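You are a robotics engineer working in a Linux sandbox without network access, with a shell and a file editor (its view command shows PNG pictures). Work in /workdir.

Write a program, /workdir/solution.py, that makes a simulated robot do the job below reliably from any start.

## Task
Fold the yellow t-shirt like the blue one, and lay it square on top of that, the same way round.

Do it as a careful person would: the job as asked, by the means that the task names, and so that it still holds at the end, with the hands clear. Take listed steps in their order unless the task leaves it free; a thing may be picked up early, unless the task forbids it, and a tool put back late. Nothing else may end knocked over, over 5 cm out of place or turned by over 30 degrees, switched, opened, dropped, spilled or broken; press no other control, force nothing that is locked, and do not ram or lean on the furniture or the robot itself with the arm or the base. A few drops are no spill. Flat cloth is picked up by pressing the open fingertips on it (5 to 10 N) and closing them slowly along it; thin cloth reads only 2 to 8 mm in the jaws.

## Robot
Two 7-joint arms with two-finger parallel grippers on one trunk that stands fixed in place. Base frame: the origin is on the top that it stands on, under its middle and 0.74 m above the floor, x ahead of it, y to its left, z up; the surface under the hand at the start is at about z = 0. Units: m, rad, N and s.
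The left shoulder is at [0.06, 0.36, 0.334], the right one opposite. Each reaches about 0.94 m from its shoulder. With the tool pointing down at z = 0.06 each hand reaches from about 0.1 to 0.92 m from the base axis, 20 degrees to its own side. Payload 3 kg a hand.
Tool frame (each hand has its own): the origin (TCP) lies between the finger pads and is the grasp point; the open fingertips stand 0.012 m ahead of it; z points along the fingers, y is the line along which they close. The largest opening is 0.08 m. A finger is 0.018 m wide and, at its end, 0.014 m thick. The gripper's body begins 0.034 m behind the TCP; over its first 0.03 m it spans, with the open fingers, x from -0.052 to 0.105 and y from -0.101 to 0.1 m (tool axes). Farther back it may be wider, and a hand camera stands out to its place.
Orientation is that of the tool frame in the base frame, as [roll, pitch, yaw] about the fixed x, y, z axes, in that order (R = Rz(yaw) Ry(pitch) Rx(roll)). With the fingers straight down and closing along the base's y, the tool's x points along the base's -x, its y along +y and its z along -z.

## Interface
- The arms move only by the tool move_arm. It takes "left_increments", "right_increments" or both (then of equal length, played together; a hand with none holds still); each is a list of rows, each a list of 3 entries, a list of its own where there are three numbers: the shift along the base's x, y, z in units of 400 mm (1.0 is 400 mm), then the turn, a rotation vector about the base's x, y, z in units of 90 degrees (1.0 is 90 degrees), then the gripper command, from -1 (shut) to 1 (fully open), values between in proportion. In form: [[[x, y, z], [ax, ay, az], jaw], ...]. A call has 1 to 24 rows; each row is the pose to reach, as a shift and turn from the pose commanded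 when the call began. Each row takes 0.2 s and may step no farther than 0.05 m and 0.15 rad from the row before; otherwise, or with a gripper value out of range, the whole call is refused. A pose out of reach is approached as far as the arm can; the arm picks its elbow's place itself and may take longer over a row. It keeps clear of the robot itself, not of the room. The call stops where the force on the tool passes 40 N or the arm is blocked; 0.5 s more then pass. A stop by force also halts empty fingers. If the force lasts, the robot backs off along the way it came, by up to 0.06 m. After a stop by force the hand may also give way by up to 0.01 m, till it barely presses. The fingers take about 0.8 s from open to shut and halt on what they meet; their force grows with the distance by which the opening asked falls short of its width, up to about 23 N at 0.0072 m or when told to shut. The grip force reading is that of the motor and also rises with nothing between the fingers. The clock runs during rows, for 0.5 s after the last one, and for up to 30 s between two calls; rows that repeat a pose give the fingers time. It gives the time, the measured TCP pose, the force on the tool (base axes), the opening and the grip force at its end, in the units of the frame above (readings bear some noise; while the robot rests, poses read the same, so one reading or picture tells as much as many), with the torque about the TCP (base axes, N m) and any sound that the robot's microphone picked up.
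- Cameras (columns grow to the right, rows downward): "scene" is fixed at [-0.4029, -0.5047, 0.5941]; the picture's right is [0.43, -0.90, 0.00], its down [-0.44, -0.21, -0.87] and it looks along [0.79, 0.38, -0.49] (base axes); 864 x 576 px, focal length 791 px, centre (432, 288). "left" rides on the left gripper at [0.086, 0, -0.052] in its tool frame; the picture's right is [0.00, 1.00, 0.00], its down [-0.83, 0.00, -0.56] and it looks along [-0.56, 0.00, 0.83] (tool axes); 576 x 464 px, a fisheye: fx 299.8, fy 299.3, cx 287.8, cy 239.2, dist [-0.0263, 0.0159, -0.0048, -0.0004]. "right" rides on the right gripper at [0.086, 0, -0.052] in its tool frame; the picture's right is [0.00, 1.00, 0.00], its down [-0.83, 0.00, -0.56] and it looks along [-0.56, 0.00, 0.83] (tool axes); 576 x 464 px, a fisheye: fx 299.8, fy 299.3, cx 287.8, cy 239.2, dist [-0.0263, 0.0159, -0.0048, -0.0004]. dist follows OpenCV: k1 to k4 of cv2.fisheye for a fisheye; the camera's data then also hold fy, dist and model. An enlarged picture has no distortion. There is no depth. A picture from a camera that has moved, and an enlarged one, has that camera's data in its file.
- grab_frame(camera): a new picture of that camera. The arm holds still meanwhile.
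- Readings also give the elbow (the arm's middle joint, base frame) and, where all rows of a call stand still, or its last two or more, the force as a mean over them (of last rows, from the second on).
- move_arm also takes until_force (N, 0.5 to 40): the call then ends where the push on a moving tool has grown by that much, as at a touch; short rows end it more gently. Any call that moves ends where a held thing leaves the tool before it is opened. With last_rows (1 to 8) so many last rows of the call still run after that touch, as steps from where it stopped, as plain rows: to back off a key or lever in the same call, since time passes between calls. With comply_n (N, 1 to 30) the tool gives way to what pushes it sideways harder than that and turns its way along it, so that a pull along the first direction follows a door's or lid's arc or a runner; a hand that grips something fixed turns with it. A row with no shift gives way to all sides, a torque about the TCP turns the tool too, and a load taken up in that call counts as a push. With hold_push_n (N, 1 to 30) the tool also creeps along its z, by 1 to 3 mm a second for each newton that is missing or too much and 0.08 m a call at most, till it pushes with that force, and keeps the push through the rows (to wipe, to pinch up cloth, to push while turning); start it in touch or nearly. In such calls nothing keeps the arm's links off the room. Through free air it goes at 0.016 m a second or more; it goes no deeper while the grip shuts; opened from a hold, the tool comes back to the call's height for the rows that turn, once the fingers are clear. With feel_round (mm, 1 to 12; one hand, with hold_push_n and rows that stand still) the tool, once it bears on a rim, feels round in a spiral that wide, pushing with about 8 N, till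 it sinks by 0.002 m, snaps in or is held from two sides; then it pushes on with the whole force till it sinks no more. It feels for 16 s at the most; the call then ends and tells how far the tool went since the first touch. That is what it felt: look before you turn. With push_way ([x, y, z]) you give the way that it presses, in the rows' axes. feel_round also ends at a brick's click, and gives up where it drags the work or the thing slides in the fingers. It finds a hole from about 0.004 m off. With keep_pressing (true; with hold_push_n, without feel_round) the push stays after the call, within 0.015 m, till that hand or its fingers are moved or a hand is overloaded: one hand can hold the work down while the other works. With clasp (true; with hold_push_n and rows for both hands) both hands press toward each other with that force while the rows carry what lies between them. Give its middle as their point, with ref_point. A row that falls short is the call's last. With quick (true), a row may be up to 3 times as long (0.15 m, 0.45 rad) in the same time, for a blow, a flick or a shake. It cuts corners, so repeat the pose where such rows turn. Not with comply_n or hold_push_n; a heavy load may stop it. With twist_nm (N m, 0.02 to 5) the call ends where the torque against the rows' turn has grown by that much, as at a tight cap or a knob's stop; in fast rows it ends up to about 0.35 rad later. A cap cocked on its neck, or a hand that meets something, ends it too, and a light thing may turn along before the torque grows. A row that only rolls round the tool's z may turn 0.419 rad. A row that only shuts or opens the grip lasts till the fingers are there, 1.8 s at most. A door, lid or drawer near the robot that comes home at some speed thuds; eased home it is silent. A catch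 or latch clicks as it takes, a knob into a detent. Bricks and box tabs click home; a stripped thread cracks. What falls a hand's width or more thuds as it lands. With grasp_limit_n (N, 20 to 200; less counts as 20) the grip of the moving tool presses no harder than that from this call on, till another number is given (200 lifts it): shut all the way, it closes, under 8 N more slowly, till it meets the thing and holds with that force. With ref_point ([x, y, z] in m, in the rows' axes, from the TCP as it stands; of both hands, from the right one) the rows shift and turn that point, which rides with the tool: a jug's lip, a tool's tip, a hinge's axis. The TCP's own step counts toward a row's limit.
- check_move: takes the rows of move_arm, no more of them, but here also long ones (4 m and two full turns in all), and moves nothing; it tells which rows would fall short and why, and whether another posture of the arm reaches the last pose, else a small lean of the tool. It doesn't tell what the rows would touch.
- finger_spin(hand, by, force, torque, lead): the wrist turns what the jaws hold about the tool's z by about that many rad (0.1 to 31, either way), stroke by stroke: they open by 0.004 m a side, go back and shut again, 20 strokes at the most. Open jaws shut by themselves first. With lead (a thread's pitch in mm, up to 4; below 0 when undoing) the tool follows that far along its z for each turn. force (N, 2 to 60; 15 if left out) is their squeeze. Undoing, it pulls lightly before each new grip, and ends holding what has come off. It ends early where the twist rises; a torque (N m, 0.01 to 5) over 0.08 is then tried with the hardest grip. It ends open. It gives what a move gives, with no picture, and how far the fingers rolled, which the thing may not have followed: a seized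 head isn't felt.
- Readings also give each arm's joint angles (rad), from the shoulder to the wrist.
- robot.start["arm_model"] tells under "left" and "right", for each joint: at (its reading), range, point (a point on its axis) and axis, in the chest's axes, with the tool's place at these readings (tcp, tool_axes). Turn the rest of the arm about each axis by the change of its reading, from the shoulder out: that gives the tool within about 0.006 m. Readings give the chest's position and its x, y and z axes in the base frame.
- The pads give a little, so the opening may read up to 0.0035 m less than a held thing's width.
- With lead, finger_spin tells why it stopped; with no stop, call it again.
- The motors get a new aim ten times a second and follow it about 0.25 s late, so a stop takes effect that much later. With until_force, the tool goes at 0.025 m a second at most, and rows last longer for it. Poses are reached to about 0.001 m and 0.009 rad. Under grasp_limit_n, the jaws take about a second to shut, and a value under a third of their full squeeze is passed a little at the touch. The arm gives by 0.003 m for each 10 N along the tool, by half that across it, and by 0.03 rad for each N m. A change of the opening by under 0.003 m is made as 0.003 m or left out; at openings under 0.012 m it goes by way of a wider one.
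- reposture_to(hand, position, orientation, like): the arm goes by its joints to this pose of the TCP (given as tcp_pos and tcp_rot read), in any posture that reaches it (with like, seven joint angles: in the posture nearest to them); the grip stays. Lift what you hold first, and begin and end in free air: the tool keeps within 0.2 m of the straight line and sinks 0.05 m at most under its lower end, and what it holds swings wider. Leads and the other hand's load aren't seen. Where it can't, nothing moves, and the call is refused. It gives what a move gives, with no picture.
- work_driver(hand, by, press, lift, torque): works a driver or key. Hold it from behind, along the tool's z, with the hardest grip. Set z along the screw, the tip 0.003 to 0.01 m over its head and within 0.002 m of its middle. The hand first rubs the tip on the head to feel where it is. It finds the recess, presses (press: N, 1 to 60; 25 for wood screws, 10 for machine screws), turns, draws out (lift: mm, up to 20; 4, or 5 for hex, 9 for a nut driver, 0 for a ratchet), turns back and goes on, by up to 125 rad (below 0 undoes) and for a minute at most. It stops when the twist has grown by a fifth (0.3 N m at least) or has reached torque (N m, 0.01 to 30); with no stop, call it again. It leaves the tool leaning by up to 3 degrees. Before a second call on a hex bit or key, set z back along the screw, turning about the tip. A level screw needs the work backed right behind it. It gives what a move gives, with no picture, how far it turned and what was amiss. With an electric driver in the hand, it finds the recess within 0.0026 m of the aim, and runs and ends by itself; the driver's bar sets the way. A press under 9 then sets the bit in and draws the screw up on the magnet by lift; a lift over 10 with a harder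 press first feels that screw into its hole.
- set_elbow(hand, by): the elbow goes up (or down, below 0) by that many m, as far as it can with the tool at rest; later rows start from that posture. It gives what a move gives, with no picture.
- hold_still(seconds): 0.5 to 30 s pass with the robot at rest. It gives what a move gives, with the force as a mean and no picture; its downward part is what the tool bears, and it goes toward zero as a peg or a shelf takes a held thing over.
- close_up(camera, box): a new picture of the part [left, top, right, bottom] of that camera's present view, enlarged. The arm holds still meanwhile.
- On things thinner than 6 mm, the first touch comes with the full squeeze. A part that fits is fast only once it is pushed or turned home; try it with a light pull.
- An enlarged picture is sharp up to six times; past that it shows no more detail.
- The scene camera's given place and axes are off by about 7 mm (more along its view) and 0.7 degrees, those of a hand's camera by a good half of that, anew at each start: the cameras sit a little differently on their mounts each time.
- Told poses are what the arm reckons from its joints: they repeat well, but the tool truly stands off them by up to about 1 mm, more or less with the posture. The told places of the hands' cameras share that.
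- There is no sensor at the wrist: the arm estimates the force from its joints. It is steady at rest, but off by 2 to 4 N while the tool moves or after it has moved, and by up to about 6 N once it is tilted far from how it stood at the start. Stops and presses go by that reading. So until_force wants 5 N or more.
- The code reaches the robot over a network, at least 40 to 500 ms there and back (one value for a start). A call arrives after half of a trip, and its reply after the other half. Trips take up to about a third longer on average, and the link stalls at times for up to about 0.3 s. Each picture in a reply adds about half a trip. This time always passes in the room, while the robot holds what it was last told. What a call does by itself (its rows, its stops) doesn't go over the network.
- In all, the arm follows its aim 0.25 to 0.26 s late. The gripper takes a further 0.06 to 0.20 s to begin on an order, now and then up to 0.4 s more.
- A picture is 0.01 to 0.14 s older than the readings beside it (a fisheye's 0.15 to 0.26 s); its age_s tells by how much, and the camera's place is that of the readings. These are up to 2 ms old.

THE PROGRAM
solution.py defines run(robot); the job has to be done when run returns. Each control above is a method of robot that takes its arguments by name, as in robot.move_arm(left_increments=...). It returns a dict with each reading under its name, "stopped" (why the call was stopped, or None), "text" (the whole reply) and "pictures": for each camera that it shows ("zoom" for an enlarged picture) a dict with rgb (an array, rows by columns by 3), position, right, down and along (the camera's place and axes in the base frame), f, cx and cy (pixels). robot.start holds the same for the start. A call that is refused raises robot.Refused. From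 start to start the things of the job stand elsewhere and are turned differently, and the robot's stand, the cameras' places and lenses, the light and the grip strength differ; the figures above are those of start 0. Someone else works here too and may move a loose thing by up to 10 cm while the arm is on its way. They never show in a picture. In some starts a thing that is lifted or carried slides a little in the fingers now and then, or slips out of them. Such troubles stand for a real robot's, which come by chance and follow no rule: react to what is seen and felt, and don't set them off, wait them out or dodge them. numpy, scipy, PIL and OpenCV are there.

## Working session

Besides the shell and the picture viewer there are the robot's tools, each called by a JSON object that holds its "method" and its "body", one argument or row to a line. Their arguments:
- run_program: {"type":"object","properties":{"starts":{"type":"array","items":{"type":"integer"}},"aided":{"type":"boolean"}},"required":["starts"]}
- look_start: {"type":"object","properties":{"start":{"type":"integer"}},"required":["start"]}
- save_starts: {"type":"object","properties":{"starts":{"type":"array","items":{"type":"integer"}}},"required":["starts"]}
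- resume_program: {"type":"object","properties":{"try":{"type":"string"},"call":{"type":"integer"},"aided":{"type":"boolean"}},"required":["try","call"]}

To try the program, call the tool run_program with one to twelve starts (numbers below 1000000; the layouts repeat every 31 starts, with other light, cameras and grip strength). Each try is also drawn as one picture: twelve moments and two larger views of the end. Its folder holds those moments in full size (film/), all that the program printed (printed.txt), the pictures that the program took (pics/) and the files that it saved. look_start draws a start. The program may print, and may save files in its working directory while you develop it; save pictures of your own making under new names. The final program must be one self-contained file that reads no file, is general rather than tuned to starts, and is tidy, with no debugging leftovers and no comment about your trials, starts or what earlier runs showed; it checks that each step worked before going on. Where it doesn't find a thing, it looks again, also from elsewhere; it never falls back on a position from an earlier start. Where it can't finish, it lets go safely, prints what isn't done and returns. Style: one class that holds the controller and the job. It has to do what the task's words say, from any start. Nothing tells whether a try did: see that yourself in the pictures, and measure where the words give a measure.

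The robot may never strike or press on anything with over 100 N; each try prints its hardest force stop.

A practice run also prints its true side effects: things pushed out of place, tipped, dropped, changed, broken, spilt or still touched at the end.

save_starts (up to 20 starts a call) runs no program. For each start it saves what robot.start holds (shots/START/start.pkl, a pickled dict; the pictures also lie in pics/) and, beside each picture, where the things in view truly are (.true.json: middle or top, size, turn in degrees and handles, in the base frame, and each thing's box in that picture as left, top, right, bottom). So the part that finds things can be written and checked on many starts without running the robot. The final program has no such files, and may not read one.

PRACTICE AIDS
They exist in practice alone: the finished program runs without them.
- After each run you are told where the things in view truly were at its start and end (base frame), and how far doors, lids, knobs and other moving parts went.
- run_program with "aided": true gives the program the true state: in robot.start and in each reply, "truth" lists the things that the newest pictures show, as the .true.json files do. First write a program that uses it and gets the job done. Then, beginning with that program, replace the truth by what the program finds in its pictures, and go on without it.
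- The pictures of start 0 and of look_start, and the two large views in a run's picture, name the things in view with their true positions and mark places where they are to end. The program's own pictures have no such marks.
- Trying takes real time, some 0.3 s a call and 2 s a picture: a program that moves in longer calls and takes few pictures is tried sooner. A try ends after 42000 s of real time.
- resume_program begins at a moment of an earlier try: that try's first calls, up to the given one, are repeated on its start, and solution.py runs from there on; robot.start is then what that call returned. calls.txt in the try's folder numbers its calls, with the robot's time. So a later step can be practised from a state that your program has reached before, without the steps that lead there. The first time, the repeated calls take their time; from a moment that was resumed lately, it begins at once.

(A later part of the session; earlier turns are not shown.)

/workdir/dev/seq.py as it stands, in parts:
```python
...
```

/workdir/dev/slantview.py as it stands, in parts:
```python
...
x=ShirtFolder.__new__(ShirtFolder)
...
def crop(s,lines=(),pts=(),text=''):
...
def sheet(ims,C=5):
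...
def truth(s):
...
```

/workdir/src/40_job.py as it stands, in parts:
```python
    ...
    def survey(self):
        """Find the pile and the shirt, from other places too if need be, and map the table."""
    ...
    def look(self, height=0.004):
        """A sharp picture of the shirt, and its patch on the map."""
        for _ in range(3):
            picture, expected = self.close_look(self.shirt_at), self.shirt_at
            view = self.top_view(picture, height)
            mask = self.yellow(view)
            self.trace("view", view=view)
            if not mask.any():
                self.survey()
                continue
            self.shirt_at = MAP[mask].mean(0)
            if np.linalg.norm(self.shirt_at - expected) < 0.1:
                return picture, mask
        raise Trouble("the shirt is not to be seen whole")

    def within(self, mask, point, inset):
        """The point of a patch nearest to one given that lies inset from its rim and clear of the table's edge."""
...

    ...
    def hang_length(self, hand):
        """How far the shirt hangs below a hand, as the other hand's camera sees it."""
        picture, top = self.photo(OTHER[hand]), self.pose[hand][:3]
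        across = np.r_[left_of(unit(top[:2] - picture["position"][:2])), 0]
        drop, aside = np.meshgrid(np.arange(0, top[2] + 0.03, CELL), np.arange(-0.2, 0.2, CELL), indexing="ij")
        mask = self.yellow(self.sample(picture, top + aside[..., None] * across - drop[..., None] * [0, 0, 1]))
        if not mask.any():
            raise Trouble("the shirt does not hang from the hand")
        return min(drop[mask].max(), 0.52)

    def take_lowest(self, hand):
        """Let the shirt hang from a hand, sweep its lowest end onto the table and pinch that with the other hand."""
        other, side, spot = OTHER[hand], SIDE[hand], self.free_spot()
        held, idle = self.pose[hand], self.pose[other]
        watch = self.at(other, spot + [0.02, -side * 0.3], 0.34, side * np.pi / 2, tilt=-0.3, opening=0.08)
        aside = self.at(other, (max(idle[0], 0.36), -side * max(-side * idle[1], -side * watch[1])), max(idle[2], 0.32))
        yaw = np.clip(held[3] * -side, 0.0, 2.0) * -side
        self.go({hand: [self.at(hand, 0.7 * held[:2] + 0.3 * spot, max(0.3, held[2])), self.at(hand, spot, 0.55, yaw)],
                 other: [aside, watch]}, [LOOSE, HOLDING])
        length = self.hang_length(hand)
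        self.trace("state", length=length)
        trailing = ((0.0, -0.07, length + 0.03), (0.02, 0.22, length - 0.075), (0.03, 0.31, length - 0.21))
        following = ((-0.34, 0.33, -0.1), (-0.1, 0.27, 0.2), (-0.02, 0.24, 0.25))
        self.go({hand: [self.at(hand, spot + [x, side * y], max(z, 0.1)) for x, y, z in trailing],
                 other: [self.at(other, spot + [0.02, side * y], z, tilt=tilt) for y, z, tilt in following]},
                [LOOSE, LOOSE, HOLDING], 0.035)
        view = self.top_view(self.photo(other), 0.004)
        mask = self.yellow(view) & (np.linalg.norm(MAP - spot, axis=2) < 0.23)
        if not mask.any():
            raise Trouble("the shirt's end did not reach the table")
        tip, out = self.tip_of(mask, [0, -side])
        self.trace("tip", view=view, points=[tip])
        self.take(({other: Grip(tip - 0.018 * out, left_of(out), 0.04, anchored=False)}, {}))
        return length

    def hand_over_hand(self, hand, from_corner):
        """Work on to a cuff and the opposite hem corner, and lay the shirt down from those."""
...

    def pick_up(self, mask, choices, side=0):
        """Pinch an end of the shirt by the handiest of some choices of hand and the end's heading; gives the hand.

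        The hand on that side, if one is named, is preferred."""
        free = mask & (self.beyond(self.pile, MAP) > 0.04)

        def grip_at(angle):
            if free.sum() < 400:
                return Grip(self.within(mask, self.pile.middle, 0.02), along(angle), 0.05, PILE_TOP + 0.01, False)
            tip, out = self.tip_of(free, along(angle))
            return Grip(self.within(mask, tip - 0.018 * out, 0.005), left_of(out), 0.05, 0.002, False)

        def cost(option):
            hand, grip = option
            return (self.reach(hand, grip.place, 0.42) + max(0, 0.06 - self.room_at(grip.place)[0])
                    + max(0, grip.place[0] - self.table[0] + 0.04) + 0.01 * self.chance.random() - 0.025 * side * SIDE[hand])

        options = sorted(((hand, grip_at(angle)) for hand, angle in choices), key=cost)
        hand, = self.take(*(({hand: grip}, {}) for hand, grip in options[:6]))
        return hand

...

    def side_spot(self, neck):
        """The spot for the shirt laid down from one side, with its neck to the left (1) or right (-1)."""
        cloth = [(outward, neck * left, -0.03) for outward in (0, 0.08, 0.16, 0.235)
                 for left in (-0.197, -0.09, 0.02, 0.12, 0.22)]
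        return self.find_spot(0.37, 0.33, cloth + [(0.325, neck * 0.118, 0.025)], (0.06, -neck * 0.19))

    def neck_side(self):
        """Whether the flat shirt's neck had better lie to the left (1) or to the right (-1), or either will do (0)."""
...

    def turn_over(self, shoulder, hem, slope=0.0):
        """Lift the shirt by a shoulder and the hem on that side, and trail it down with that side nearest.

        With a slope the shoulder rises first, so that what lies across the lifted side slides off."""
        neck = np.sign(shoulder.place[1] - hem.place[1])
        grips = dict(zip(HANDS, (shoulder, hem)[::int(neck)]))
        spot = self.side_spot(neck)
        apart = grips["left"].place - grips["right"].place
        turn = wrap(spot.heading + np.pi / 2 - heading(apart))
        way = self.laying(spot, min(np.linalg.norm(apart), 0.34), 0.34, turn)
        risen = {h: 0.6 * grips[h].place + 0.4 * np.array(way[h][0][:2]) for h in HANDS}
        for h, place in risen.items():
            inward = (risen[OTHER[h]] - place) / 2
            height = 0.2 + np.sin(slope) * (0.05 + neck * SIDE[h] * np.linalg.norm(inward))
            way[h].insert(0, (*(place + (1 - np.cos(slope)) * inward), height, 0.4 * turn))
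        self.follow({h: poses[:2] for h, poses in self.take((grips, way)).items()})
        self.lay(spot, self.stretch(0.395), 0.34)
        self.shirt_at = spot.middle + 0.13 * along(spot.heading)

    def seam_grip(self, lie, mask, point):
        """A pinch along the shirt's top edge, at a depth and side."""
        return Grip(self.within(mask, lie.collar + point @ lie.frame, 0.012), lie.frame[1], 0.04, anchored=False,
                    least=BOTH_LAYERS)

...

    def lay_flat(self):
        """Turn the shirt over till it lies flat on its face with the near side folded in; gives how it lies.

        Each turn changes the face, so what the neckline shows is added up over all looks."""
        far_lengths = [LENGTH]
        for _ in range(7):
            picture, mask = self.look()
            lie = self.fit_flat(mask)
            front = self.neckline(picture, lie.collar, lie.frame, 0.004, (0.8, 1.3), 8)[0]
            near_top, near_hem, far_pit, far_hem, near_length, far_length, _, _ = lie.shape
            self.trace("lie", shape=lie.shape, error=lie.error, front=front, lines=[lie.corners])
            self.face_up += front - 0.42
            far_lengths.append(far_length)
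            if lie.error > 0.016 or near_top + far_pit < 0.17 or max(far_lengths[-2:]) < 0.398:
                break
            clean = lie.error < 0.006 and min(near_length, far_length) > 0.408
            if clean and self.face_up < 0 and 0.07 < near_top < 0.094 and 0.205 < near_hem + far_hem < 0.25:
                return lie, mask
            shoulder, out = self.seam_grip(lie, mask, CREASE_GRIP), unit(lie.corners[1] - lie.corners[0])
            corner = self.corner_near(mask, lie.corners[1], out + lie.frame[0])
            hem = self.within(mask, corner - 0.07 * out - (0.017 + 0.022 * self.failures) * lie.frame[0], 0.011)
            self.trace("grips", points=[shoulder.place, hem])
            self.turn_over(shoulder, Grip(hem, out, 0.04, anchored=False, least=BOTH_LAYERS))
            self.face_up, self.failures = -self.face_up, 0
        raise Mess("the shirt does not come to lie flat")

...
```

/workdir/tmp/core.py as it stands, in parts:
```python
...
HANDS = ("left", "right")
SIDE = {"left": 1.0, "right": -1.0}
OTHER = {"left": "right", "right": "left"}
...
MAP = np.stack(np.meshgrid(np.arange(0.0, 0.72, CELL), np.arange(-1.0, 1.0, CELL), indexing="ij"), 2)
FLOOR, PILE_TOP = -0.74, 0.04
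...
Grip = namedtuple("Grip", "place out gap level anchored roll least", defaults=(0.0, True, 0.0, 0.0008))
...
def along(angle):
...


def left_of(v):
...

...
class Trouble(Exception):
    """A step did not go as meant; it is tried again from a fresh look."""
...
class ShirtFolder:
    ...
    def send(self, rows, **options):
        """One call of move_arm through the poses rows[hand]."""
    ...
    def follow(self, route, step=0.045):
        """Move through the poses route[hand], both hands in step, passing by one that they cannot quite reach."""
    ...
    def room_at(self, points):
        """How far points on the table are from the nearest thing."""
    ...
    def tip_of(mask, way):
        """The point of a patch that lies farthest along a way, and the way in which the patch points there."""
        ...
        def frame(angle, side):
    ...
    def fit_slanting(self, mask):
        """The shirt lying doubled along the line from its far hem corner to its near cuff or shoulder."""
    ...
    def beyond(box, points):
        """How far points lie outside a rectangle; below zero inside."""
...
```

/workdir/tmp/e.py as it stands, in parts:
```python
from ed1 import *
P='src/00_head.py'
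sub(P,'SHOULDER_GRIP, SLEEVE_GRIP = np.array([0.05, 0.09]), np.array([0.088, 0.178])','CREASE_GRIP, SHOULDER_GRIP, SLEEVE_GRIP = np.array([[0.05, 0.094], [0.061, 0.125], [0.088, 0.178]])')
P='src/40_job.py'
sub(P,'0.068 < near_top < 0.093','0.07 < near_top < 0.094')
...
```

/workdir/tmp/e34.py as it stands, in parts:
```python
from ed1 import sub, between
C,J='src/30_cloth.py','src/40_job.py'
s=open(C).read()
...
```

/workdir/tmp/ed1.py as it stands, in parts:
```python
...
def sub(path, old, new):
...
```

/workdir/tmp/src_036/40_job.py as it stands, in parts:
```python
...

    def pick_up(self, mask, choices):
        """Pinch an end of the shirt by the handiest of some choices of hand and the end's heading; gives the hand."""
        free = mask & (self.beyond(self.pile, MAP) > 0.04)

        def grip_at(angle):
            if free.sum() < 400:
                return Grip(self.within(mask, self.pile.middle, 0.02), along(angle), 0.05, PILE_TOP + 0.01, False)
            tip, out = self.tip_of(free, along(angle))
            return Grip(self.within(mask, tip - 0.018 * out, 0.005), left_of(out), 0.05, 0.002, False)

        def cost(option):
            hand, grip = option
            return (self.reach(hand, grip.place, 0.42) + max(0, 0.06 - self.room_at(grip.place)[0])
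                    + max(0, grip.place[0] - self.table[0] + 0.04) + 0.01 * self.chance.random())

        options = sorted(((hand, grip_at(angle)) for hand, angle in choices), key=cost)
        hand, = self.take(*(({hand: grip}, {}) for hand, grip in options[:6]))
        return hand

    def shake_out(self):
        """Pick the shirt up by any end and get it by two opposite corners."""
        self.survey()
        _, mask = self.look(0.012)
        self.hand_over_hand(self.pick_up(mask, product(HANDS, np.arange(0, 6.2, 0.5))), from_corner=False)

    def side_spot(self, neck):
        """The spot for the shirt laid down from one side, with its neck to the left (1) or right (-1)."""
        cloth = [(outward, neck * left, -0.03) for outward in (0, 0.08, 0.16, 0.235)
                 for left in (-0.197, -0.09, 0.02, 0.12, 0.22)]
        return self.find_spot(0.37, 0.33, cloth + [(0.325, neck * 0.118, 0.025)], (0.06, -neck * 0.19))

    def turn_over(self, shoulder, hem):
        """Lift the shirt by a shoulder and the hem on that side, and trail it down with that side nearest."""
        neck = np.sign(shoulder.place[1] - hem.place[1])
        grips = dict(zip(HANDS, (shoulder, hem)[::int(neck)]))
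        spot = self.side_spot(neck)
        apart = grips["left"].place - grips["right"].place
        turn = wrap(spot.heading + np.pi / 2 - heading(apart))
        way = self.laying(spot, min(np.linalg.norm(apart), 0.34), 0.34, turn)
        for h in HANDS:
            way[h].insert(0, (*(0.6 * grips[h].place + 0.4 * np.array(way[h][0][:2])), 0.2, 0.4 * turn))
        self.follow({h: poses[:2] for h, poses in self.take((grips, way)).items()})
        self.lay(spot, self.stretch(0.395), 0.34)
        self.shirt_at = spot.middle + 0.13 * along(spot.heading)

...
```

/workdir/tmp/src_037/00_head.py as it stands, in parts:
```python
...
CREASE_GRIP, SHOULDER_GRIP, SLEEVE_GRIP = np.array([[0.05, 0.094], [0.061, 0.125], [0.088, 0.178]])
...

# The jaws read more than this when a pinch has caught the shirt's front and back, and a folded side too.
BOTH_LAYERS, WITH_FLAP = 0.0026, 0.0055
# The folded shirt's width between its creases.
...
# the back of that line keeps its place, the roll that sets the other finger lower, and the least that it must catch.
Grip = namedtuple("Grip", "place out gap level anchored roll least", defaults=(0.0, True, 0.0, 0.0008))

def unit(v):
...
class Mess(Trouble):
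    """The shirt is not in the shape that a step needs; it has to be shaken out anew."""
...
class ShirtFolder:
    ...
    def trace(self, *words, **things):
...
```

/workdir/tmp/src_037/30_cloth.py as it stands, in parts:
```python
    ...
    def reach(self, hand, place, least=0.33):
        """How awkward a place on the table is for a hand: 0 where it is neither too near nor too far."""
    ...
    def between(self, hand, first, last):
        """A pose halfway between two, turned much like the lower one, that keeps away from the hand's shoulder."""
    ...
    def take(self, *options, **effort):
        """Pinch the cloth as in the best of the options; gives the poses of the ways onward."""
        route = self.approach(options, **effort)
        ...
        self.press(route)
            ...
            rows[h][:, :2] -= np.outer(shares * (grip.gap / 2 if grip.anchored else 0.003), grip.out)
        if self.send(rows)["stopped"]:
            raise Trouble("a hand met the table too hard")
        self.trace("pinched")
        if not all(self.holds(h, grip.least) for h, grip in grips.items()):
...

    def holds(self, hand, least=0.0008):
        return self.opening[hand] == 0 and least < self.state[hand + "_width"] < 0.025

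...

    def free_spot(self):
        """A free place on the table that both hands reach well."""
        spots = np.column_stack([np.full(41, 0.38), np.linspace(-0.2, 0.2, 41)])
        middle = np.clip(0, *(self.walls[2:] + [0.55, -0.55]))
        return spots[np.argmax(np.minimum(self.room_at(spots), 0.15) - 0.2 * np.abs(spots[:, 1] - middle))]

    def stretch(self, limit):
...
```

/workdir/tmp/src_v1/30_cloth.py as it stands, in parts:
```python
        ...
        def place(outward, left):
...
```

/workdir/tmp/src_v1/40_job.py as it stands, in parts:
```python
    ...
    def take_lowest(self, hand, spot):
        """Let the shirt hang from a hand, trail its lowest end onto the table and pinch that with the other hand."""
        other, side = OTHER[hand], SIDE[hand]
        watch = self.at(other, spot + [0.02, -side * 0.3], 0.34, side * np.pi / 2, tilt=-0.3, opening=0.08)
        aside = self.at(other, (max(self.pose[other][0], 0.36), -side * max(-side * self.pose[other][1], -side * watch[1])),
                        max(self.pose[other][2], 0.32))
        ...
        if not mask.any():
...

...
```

```bash
cd /workdir && python3 dev/seq.py 037 2>&1 | cut -c1-700; cat dev/devbase.py
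```

```text
037_137 L35 L51 s492 [111 e10 h36,15 c11,-26 -] L47 s458 L52 s515 [219 e4 h37,20 c7,-23 +] L47 s528 [290 e5 h43,15 c7,-17 +] s394 (331 e3 n105 w285 l413,425 B) s393 (371 e3 n81 w228 l424,422 F) s394 (410 e3 n78 w231 l423,434 B) STRIP CARRY@537 !569:e shirt is not folded neatly!
037_51 L29 L52 s504 [97 e6 h46,13 c4,-18 +] s38 (143 e5 n106 w216 l404,435 F) s395 (184 e5 n84 w306 l435,410 B) s371 (221 e6 n111 w230 l436,397 B) s394 (265 e5 n79 w256 l437,392 B) !265:rt does not come to lie flat! L42 L48 s452 L50 s443 L49 s456 L46 s458 [454 e7 h44,16 c1,-9 +] L52 s483 L52 s495 [565 e20 h44,12 c2,-15 +] L52 L52 s464 L45 s474 [688 e7 h42,19 c5,-10 +] s394 (734 e22 n25 w39 l448,362 B) !734:rt does not come to lie flat!
037_57 L29 L46 s469 L49 s414 L52 s513 [161 e5 h43,16 c7,-20 +] s393 (208 e5 n104 w272 l407,427 F) s393 (251 e3 n86 w250 l426,426 B) STRIP !391:a pinch caught too little! CARRY@456
037_62 !23: hand met the table too hard! L39 L45 s519 [126 e5 h40,18 c7,-21 +] s394 (168 e4 n119 w304 l413,425 B) s394 (206 e2 n81 w237 l427,430 F) s39 (244 e2 n87 w243 l427,436 B) STRIP CARRY@347 !385:s not of the blue one's size! !411: does not hang from the hand! L28 L51 s449 L52 s505 [535 e5 h41,21 c5,-13 +] s393 (581 e27 n20 w63 l454,347 B) !581:rt does not come to lie flat!
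037_63 L33 L52 s456 L48 s475 [122 e6 h35,16 c6,-22 -] L45 s451 L52 s484 [211 e7 h36,22 c-3,-11 +] L52 s504 [274 e8 h40,14 c10,-26 -] L43 s483 !321:irt slipped from the fingers! !360: does not hang from the hand! L40 L47 s452 L49 s505 [485 e13 h42,23 c6,-11 +] L52 s486 L52 s511 [582 e13 h40,20 c5,-12 +] L48 s47 L40 L52 s451
037_65 L34 L51 s494 [109 e7 h46,16 c6,-17 +] s372 (160 e5 n105 w285 l422,418 B) s394 (202 e4 n78 w205 l433,418 F) s393 (246 e4 n81 w229 l431,419 B) STRIP CARRY@375
037_69 L37 L48 s471 L52 s528 [123 e4 h43,18 c5,-18 -] L45 s528 [189 e15 h41,23 c3,-8 +] L47 s45 L48 s466 L52 s525 [315 e5 h43,18 c4,-14 +] s393 (361 e4 n112 w282 l419,431 F) s395 (402 e3 n81 w222 l424,434 B) STRIP CARRY@520 !557:e shirt is not folded neatly! L39 L50 s44 L44 s414 L51 !673:omething stands under a hand!
037_71 L38 L50 s506 [93 e8 h41,17 c4,-17 -] L45 s487 L52 s522 [194 e4 h42,17 c1,-18 +] s372 (241 e4 n103 w292 l398,438 B) s394 (280 e3 n78 w234 l424,437 F) s393 (319 e2 n82 w225 l426,440 B) STRIP CARRY@446 !479:e shirt is not folded neatly! L35 L51 s491 [571 e8 h42,19 c2,-7 +] L45 s471 L52 s513 [670 e7 h43,19 c3,-10 +]
037_72 L29 L51 s501 [91 e11 h42,20 c2,-10 +] L52 s523 [157 e14 h41,16 c13,-27 +] L49 s528 [224 e8 h38,21 c9,-24 +] !249:a pinch caught too little! [258 e9 h38,21 c9,-23 +] !276:a pinch caught too little! [286 e9 h38,21 c9,-24 +] !306:a pinch caught too little! [316 e9 h39,21 c9,-23 +] !346:a pinch caught too little! L52 L52 !422: hand met the table too hard! L49 L41 L51 s431 L44 s434 L50 s47 [600 e5 h38,16 c10,-24 +] !623:a pinch caught too little! [631 e5 h38,17 c10,-25 +] !662:a pinch caught too little! [672 e5 h38,16 c10,-25 +] !693:a pinch caught too little! [705 e5 h38,16 c10,-25 +] !718:omething stands under a hand!
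037_78 L38 L46 s516 [93 e5 h42,18 c5,-16 -] L43 s431 L52 s507 [190 e9 h36,22 c-2,-11 +] L50 s505 [258 e9 h37,15 c8,-24 -] L42 s457 L52 s53 [363 e6 h43,15 c8,-21 +] s372 (414 e4 n103 w260 l410,418 B) s393 (458 e2 n85 w224 l423,430 F) s388 (502 e2 n86 w212 l418,429 B) STRIP CARRY@618
037_84 L33 L51 s491 [97 e10 h31,20 c7,-23 -] L52 s529 [167 e5 h40,17 c7,-22 +] s353 (217 e10 n105 w188 l367,378 B) s394 (260 e3 n77 w233 l420,434 F) s39 (300 e3 n84 w226 l424,432 B) STRIP CARRY@416
037_89 L35 L52 s475 L52 s48 [127 e6 h33,18 c8,-23 -] L52 s51 [190 e7 h40,20 c4,-22 +] s349 (235 e5 n115 w287 l385,431 B) s394 (275 e3 n81 w244 l430,437 F) s394 (315 e3 n90 w235 l432,439 B) STRIP CARRY@440 !502:s not lie square on the pile! L36 L51 !566:omething stands under a hand!


import os, time, pickle


class Dev(ShirtFolder):
    def __init__(self, robot):
        self.t0 = time.time()
        self.S = int(os.getcwd().split('start')[-1].split('_')[0]) if 'start' in os.getcwd() else 0
        self.tee = None
        self.nshot = 0
        super().__init__(robot)
        for h in HANDS:
            if robot.start[h + '_width'] < 0.02:
                self.opening[h] = 0.0
        self.read(robot.start)

    def trace(self, *words, **things):
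        np.set_printoptions(precision=3, suppress=True, linewidth=250)
        s = self.state
        view, pts, lines = things.pop('view', None), things.pop('points', ()), things.pop('lines', ())
        if view is not None:
            self.view = view
        if 'image' in things:
            self.nshot += 1
            cv2.imwrite(f'v{self.nshot:02d}_side.png', things.pop('image')[..., ::-1])
        if words[0] == 'look':
            self.photo(things.pop('hand'))
            return
        if words[0] == 'film':
            for c in HANDS + ('scene',):
                self.photo(c)
            words = ('state', 'film')
        if words[0] == 'check':
            for side in (1, -1):
                try:
                    self.photo(self.park(self.pile.middle + axes_of(self.pile.heading) @ [0, side * 0.3], 0.3))
                except Trouble:
                    pass
        if words[0] == 'view':
            self.shot_y = self.shirt_at[1]
            return
        if words[0] in ('tip', 'hem'):
            self.shot_y = pts[0][1]
        if words[0] in ('stages', 'folding'):
            self.late = True
        if words[0] in ('spot', 'pile', 'floor', 'fits') and not getattr(self, 'verbose', False):
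            return
        if view is not None or len(pts) or len(lines):
            self.shot(words[0], self.view, pts, lines)
        if words and words[0] in ('pinched', 'state', 'hanging'):
            words += tuple(f"{h[0]}:{self.pose[h][:6]} F{s[h+'_ft_force']} w={s[h+'_width']} q={np.round(s[h+'_joint angles'],1).tolist()}" for h in HANDS)
        with open('log.txt', 'a') as f:
            print(f"{s['time']:6.1f} {time.time()-self.t0:5.0f}", *words, *(f"{k}={np.round(v,3) if isinstance(v,(float,np.floating,np.ndarray)) else v}" for k, v in things.items()), file=f)

    def photo(self, hand):
        r = self.robot.grab_frame(camera=hand)
        self.state = dict(self.state, time=r.get('time', self.state['time']))
        for t in r.get('truth', []):
            if 'yellow' in t['name']:
                self.tee = t
                if t.get('own_corners') == getattr(self, 'last_corners', None):
                    continue
                self.last_corners = t.get('own_corners')
                c = np.array(t['own_corners']); a, b = c[1] - c[0], np.array(t['neck']) - c[0]
                self.trace(f'<{hand}>', 'cross', round(a[0] * b[1] - a[1] * b[0], 3), t.get('own_corners'), 'neck', t.get('neck'), 'open', t.get('lies_open'), 'top', t['top_z'], 'rect', np.array(t['corners'])[:, :2].tolist() if t['top_z'] > 0.06 and 'corners' in t else '', {k: v for k, v in t.items() if k not in ('name', 'centre', 'corners', 'top_z', 'own_corners', 'lies_open', 'neck', 'box')} or '')
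            elif 'folded' in t['name'] and getattr(self, 'late', False):
                self.trace('   ', t['name'], t['centre'], {k: v for k, v in t.items() if 'deg' in k or 'turn' in k or 'yaw' in k})
        return r['pictures'][hand]

    def send(self, rows, **options):
        r = super().send(rows, **options)
        if r['stopped']:
            self.trace('STOP', r['stopped'][:140])
        return r

    def ease(self, route, stiffness, rounds, scatter=False):
        r = super().ease(route, stiffness, rounds, scatter)
        self.eases = getattr(self, 'eases', 0) + (rounds > 3)
        if r[2] > 0.008 and rounds > 3 and not scatter:
            ch = {h: np.vstack([self.pose[h], p]) for h, p in r[0].items()}
            n = len(next(iter(ch.values()))) - 1
            f = self.faults({h: self.spread(c, np.full(n, 8))[None] for h, c in ch.items()})[0].reshape(n, 8, -1).max(1)
            names = [h[0] + '.' + k for h in HANDS if h in ch for k in 'joint lag wall mast foot table self'.split()] + ['arms']
            self.trace('  faults', [(int(i), names[j], round(float(f[i, j]), 3)) for i, j in zip(*np.nonzero(f > 0.006))], {h: np.round(p[[0, -1], :6], 2).tolist() for h, p in r[0].items()})
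        return r

    def shot(self, tag, view, pts=(), lines=()):
        im = np.ascontiguousarray(view[::-1, ::-1])
        px = lambda p: (int(round((MAP[0, -1, 1] - p[1]) / CELL)), int(round((MAP[-1, 0, 0] - p[0]) / CELL)))
        for x in np.arange(0.1, 0.71, 0.1):
            for y in np.arange(-0.9, 0.91, 0.1):
                cv2.circle(im, px((x, y)), 1 if abs(y) > .01 else 2, (255, 255, 255), -1)
        for i, p in enumerate(pts):
            cv2.circle(im, px(p), 3, [(255, 0, 0), (0, 255, 0), (0, 0, 255), (255, 0, 255), (0, 255, 255)][i % 5], -1)
        for l in lines:
            cv2.polylines(im, [np.array([px(p) for p in l])], True, (0, 255, 255), 1)
        c = px((0, getattr(self, 'shot_y', -0.35)))[0]
        self.nshot += 1
        cv2.imwrite(f'v{self.nshot:02d}_{tag}.png', im[40:-10, max(c - 210, 0):c + 210, ::-1])
```

```bash
cd /workdir && cp -r src tmp/src_053 && grep -h "STOP" runs/037_start*/log.txt | cut -c14- | sed 's/[0-9.]\+/N/g' | sort | uniq -c | sort -rn | head; grep -h -B4 "met the table too hard" runs/037_start*/log.txt | cut -c1-220; cat dev/slantview.py; cat tmp/ed1.py
```

```text
     44 STOP stopped in row N (left hand): the force on the tool changed by as much as was asked; the commanded pose now lies on the row's line, as far a
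     26 STOP stopped in row N (right hand): the force on the tool changed by as much as was asked; the commanded pose now lies on the row's line, as far 
      3 STOP stopped in row N (left hand): the held thing left the tool; the commanded pose is now the measured one
   2.9     6 plan cost=3.338 worst=0.006
  10.6    13 plan cost=0.065 worst=0.0
  20.2    68 press z=[19.8] push=[7.4] gave=[4.]
  23.2   123 STOP stopped in row 5 (left hand): the held thing left the tool; the commanded pose is now the measured one
  23.2   123 state TROUBLE shake_out a hand met the table too hard l:[ 0.338 -0.18   0.021 -0.445 -0.002  0.002] F[-1.6, -1.6, 2.9] w=0.011 q=[0.8, 0.7, 0.3, 2.0, -0.3, 0.5, 0.9] r:[ 0.359 -0.141  0.519  0.004  0.346 -0.
--
 413.5  3151 tip
 413.5  3151 plan cost=0.032 worst=0.0
 420.0  3212 press z=[17.7] push=[8.8] gave=[3.9]
 422.4  3242 STOP stopped in row 4 (left hand): the held thing left the tool; the commanded pose is now the measured one
 422.4  3242 state TROUBLE shake_out a hand met the table too hard l:[ 0.41  -0.177  0.018 -1.51  -0.002  0.006] F[-0.2, -2.5, 2.3] w=0.0117 q=[0.4, 0.9, 0.6, 1.8, -0.8, 0.7, -0.0] r:[ 0.41  -0.36   0.31   1.935  0.003  
import sys,re,pickle; sys.path[:0]=['/workdir/dev','/workdir']
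import numpy as np, cv2, vis
from solution import *
x=ShirtFolder.__new__(ShirtFolder)
S=pickle.load(open('tmp/slants.pkl','rb')); W,H=400,270
def crop(s,lines=(),pts=(),text=''):
    p=vis.load(s['f']); P=MAP[s['mask']]; c=(P.min(0)+P.max(0))/2; k=0.56/W
    g=np.stack(np.meshgrid(c[0]-(np.arange(H)-H/2)*k,c[1]-(np.arange(W)-W/2)*k,indexing='ij'),2)
    im=x.sample(p,np.dstack([g,np.full(g.shape[:2],.004)])).astype(float)
    im=np.ascontiguousarray(np.clip(im*210/np.percentile(im[...,0],90),0,255).astype(np.uint8)[...,::-1])
    px=lambda q:(int((c[1]-q[1])/k+W/2),int((c[0]-q[0])/k+H/2))
    for l,col in zip(lines,[(255,255,0),(255,0,255)]): cv2.polylines(im,[np.array([px(q) for q in l])],True,col,1)
    for q,col in zip(pts,[(0,0,255),(0,0,255),(255,0,0),(255,0,0),(0,255,0)]): cv2.circle(im,px(q),3,col,-1)
    m=re.search(r' lie .*error=(\S+)',s['nxt'])
    cv2.putText(im,f"{s['name']} e{s['e']*1e3:.0f} c{s['shape'][3]*100:.0f} >{m[1] if m else ''} {text}",(4,14),0,.45,(255,255,255),1)
    return im
def sheet(ims,C=5):
    ims=ims+[ims[0]*0]*(-len(ims)%C)
    cv2.imwrite('tmp/a.png',np.vstack([np.hstack(ims[i:i+C]) for i in range(0,len(ims),C)]))
def truth(s):
    m=re.search(r'(\[\[.*\]\]) neck (\[[^]]*\])',s['truth']); return eval(m[1])+[eval(m[2])] if m else []
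if __name__=='__main__':
    T=[s for s in S if s['shape'][3]>-0.185]; print(len(T))
    sheet([crop(s,pts=truth(s)) for s in T])
import re
def sub(path, old, new):
    s = open(path).read()
    assert s.count(old) == 1, (path, old[:60], s.count(old))
    open(path, 'w').write(s.replace(old, new))
def between(path, start, end, new):
    s = open(path).read()
    i = s.index(start); j = s.index(end, i + 1) if end else len(s)
    open(path, 'w').write(s[:i] + new + s[j:])
```

```bash
cd /workdir && cat > tmp/e54.py <<'EOF'
from ed1 import *
J='src/40_job.py'; C='src/30_cloth.py'
sub(J,'''        """How far the shirt hangs below a hand, as the other hand's camera sees it."""
''','''        """How far the shirt hangs below a hand, as the other hand's camera sees it; a short bundle is above its view."""
''')
sub(J,'''        if not mask.any():
            raise Trouble("the shirt does not hang from the hand")
        return min(drop[mask].max(), 0.52)
''','''        if not self.holds(hand):
            raise Trouble("the shirt does not hang from the hand")
        return min(drop[mask].max(initial=0.26), 0.52)
''')
sub(J,'''        other, side, spot = OTHER[hand], SIDE[hand], self.free_spot()
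''','''        other, side = OTHER[hand], SIDE[hand]
        spot = self.free_spot(side * 0.06)
''')
sub(C,'''    def free_spot(self):
        """A free place on the table that both hands reach well."""
''','''    def free_spot(self, lean=0.0):
        """A place on the table that both hands reach well, with free room round it and round a point that far left."""
''')
sub(C,'''        return spots[np.argmax(np.minimum(self.room_at(spots), 0.15) - 0.2 * np.abs(spots[:, 1] - middle))]
''','''        room = np.minimum(self.room_at(spots), self.room_at(spots + [0, lean]))
        return spots[np.argmax(np.minimum(room, 0.15) - 0.2 * np.abs(spots[:, 1] - middle))]
''')
between(J,'    def pick_up(','    def side_spot(','''    def pick_up(self, mask, choices):
        """Pinch an end of the shirt by the first choice of hand and heading, or by a handier one; gives the hand."""
        free = mask & (self.beyond(self.pile, MAP) > 0.04)

        def grip_at(angle):
            if free.sum() < 400:
                return Grip(self.within(mask, self.pile.middle, 0.02), along(angle), 0.05, PILE_TOP + 0.01, False)
            tip, out = self.tip_of(free, along(angle))
            return Grip(self.within(mask, tip - 0.018 * out, 0.005), left_of(out), 0.05, 0.002, False)

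        def cost(option):
            hand, grip = option
            return (self.reach(hand, grip.place, 0.42) + max(0, 0.06 - self.room_at(grip.place)[0])
                    + max(0, grip.place[0] - self.table[0] + 0.04)
                    + (option is not options[0]) * (0.025 + 0.01 * self.chance.random()))

        options = [(hand, grip_at(angle)) for hand, angle in choices]
        hand, = self.take(*(({hand: grip}, {}) for hand, grip in sorted(options, key=cost)[:6]))
        return hand

    def shake_out(self):
        """Pick the shirt up by any end and get it by two opposite corners."""
        self.survey()
        _, mask = self.look(0.012)
        stacked = self.beyond(self.pile, self.shirt_at) < 0
        first = "right" if stacked and self.neck_side() < 0 else "left"
        hand = self.pick_up(mask, [(first, -0.7), *product(HANDS, np.arange(0, 6.2, 0.5))])
        self.hand_over_hand(hand, from_corner=False)

''')
sub(C,'''        if self.send(rows)["stopped"]:
            raise Trouble("a hand met the table too hard")
''','''        if self.send(rows)["stopped"] and self.send({h: self.pose[h][None] for h in grips})["stopped"]:
            raise Trouble("a hand met the table too hard")
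''')
EOF
PYTHONPATH=tmp python tmp/e54.py; cat dev/slants.py | head -40; grep -h overhang runs/03[2-7]_start*/log.txt | awk '{print $NF}' | tr '\n' ' '
```

```text
"""collect all slanting looks of runs >=032 into tmp/slants.pkl"""
import sys,re,pickle; sys.path[:0]=['/workdir/dev','/workdir']
import numpy as np, cv2, glob, vis, os
from solution import *
x=ShirtFolder.__new__(ShirtFolder); out=[]
for d in sorted(glob.glob('/workdir/runs/0[3-9]*')):
    if int(d.split('/')[-1][:3])<32 or not os.path.exists(d+'/log.txt'): continue
    L=open(d+'/log.txt').read().splitlines()
    ts=[float(l.split()[1]) for l in open(d+'/calls.txt') if 'close_up' in l]
    zs=sorted(glob.glob(d+'/pics/*zoom.png'),key=lambda f:int(os.path.basename(f).split('_')[0]))
    for i,l in enumerate(L):
        if ' slanting ' in l:
            t=float(l.split()[0]); k=int(np.argmin(np.abs(np.array(ts)-t)))
            if k>=len(zs): continue
            sh=np.array(re.search(r'shape=\[([^]]*)',l)[1].split(),float); e=float(re.search(r'error=(\S+)',l)[1])
            nxt=next((m for m in L[i+1:] if ' slanting ' in m or ' lie ' in m),'')
            tr=next((m for m in L[:i][::-1] if ' cross ' in m),'')
            v=x.top_view(vis.load(zs[k]),.004)
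            out.append(dict(name=d.split('/')[-1].replace('start','')+f' {t:.0f}',f=zs[k],mask=x.yellow(v),shape=sh,e=e,line=l,nxt=nxt,truth=tr))
pickle.dump(out,open('tmp/slants.pkl','wb')); print(len(out))
over=0.035 over=0.037 over=0.152 over=0.033 over=-0.005 over=0.14 over=0.082 over=0.099 over=0.052 over=0.035 over=0.035 over=0.057 
```

```bash
cd /workdir && cat > tmp/e55.py <<'EOF'
from ed1 import *
J='src/40_job.py'
between(J,'    def turn_over(','        neck = np.sign(shoulder','''    def turn_over(self, shoulder, hem):
        """Lift the shirt by a shoulder and the hem on that side, and trail it down with that side nearest."""
''')
between(J,'        risen = {h: 0.6 * grips','        self.follow({h: poses[:2] for h, poses in self.take((grips, way))','''        for h in HANDS:
            way[h].insert(0, (*(0.6 * grips[h].place + 0.4 * np.array(way[h][0][:2])), 0.2, 0.4 * turn))
''')
between(J,'    def seam_grip(','    def lay_flat(','''    def seam_grip(self, lie, mask, point, least=BOTH_LAYERS):
        """A pinch along the shirt's top edge, at a depth and side."""
        place = self.within(mask, lie.collar + point @ lie.frame, 0.012)
        return Grip(place, lie.frame[1], 0.04, anchored=False, least=least)

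    def open_out(self):
        """From the slanting lie, lift the far shoulder and its hem corner; from any other, try a corner not yet held.

        A shirt whose hem corner is bunched, or would end out of one hand's reach, is taken up by its far sleeve."""
        for _ in range(6):
            self.survey()
            _, mask = self.look()
            lie = self.fit_slanting(mask)
            hem_depth, hem_side, _, end_side = lie.shape[:4]
            neck = -int(np.sign(lie.frame[0, 1]))
            wanted = self.neck_side() or neck
            neck_hand, hem_hand = HANDS[::wanted]
            overhang = (lie.corners[-2] - lie.collar) @ lie.frame[1] - SHOULDER_GRIP[1]
            self.trace("slanting", shape=lie.shape, error=lie.error, neck=neck, wanted=wanted, over=overhang, lines=[lie.corners])
            if lie.error > 0.01 or end_side > -0.1 or overhang > 0.13:
                hand, way = (neck_hand, neck) if end_side > -0.16 else (hem_hand, -0.7 * wanted)
                self.hand_over_hand(self.pick_up(mask, [(hand, 0.8 * way), (hand, way)]), lie.error < 0.018)
            elif neck != wanted or np.hypot(hem_depth, hem_side) < 0.42:
                self.take(({neck_hand: self.seam_grip(lie, mask, SLEEVE_GRIP, ONE_LAYER)}, {}))
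                self.hand_over_hand(neck_hand, True)
            else:
                tip, out = self.tip_of(mask, unit(lie.corners[0] - lie.corners[-1]))
                hem = Grip(tip - 0.018 * out, left_of(out), 0.045, anchored=False)
                self.turn_over(self.seam_grip(lie, mask, SHOULDER_GRIP), hem)
                self.face_up = 0.0
                return
        raise Mess("the shirt does not lie spread between its corners")

''')
H='src/00_head.py'
sub(H,'''# The jaws read more than this when a pinch has caught the shirt's front and back, and a folded side too.
BOTH_LAYERS, WITH_FLAP = 0.0026, 0.0055''','''# The jaws read more than this when a pinch has caught any cloth, the shirt's front and back, and a folded side too.
ONE_LAYER, BOTH_LAYERS, WITH_FLAP = 0.0008, 0.0026, 0.0055''')
sub(H,'defaults=(0.0, True, 0.0, 0.0008))','defaults=(0.0, True, 0.0, ONE_LAYER))')
sub('src/30_cloth.py','def holds(self, hand, least=0.0008)','def holds(self, hand, least=ONE_LAYER)')
EOF
PYTHONPATH=tmp python tmp/e55.py; dev/build.sh dev/e13.py; cat > tmp/t1.py <<'EOF'
import sys; sys.path[:0]=['/workdir/dev','/workdir']
from slantview import *
x.table=np.array([0.6,-1,1]); ims=[]
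for s in S:
    if s['e']<0.0075 and s['shape'][3]<-0.16: continue
    lie=x.fit_slanting(s['mask']); hd,hs,_,es=lie.shape[:4]
    neck=-int(np.sign(lie.frame[0,1])); over=(lie.corners[-2]-lie.collar)@lie.frame[1]-SHOULDER_GRIP[1]
    if lie.error>0.01 or es>-0.1 or over>0.13:
        if es>-0.16: pts=[x.tip_of(s['mask'],along(0.8*neck))[0]]
        else: pts=[x.tip_of(s['mask'],along(k*0.56))[0] for k in (1,-1)]
        im=crop(s,lines=[lie.corners],pts=truth(s),text=f'o{over*100:.0f}')
        P=MAP[s['mask']]; c=(P.min(0)+P.max(0))/2; k=0.56/W
        for q in pts: cv2.circle(im,(int((c[1]-q[1])/k+W/2),int((c[0]-q[0])/k+H/2)),7,(255,0,255),2)
        ims.append(im)
print(len(ims)); sheet(ims)
EOF
python tmp/t1.py
```

```text
28
```

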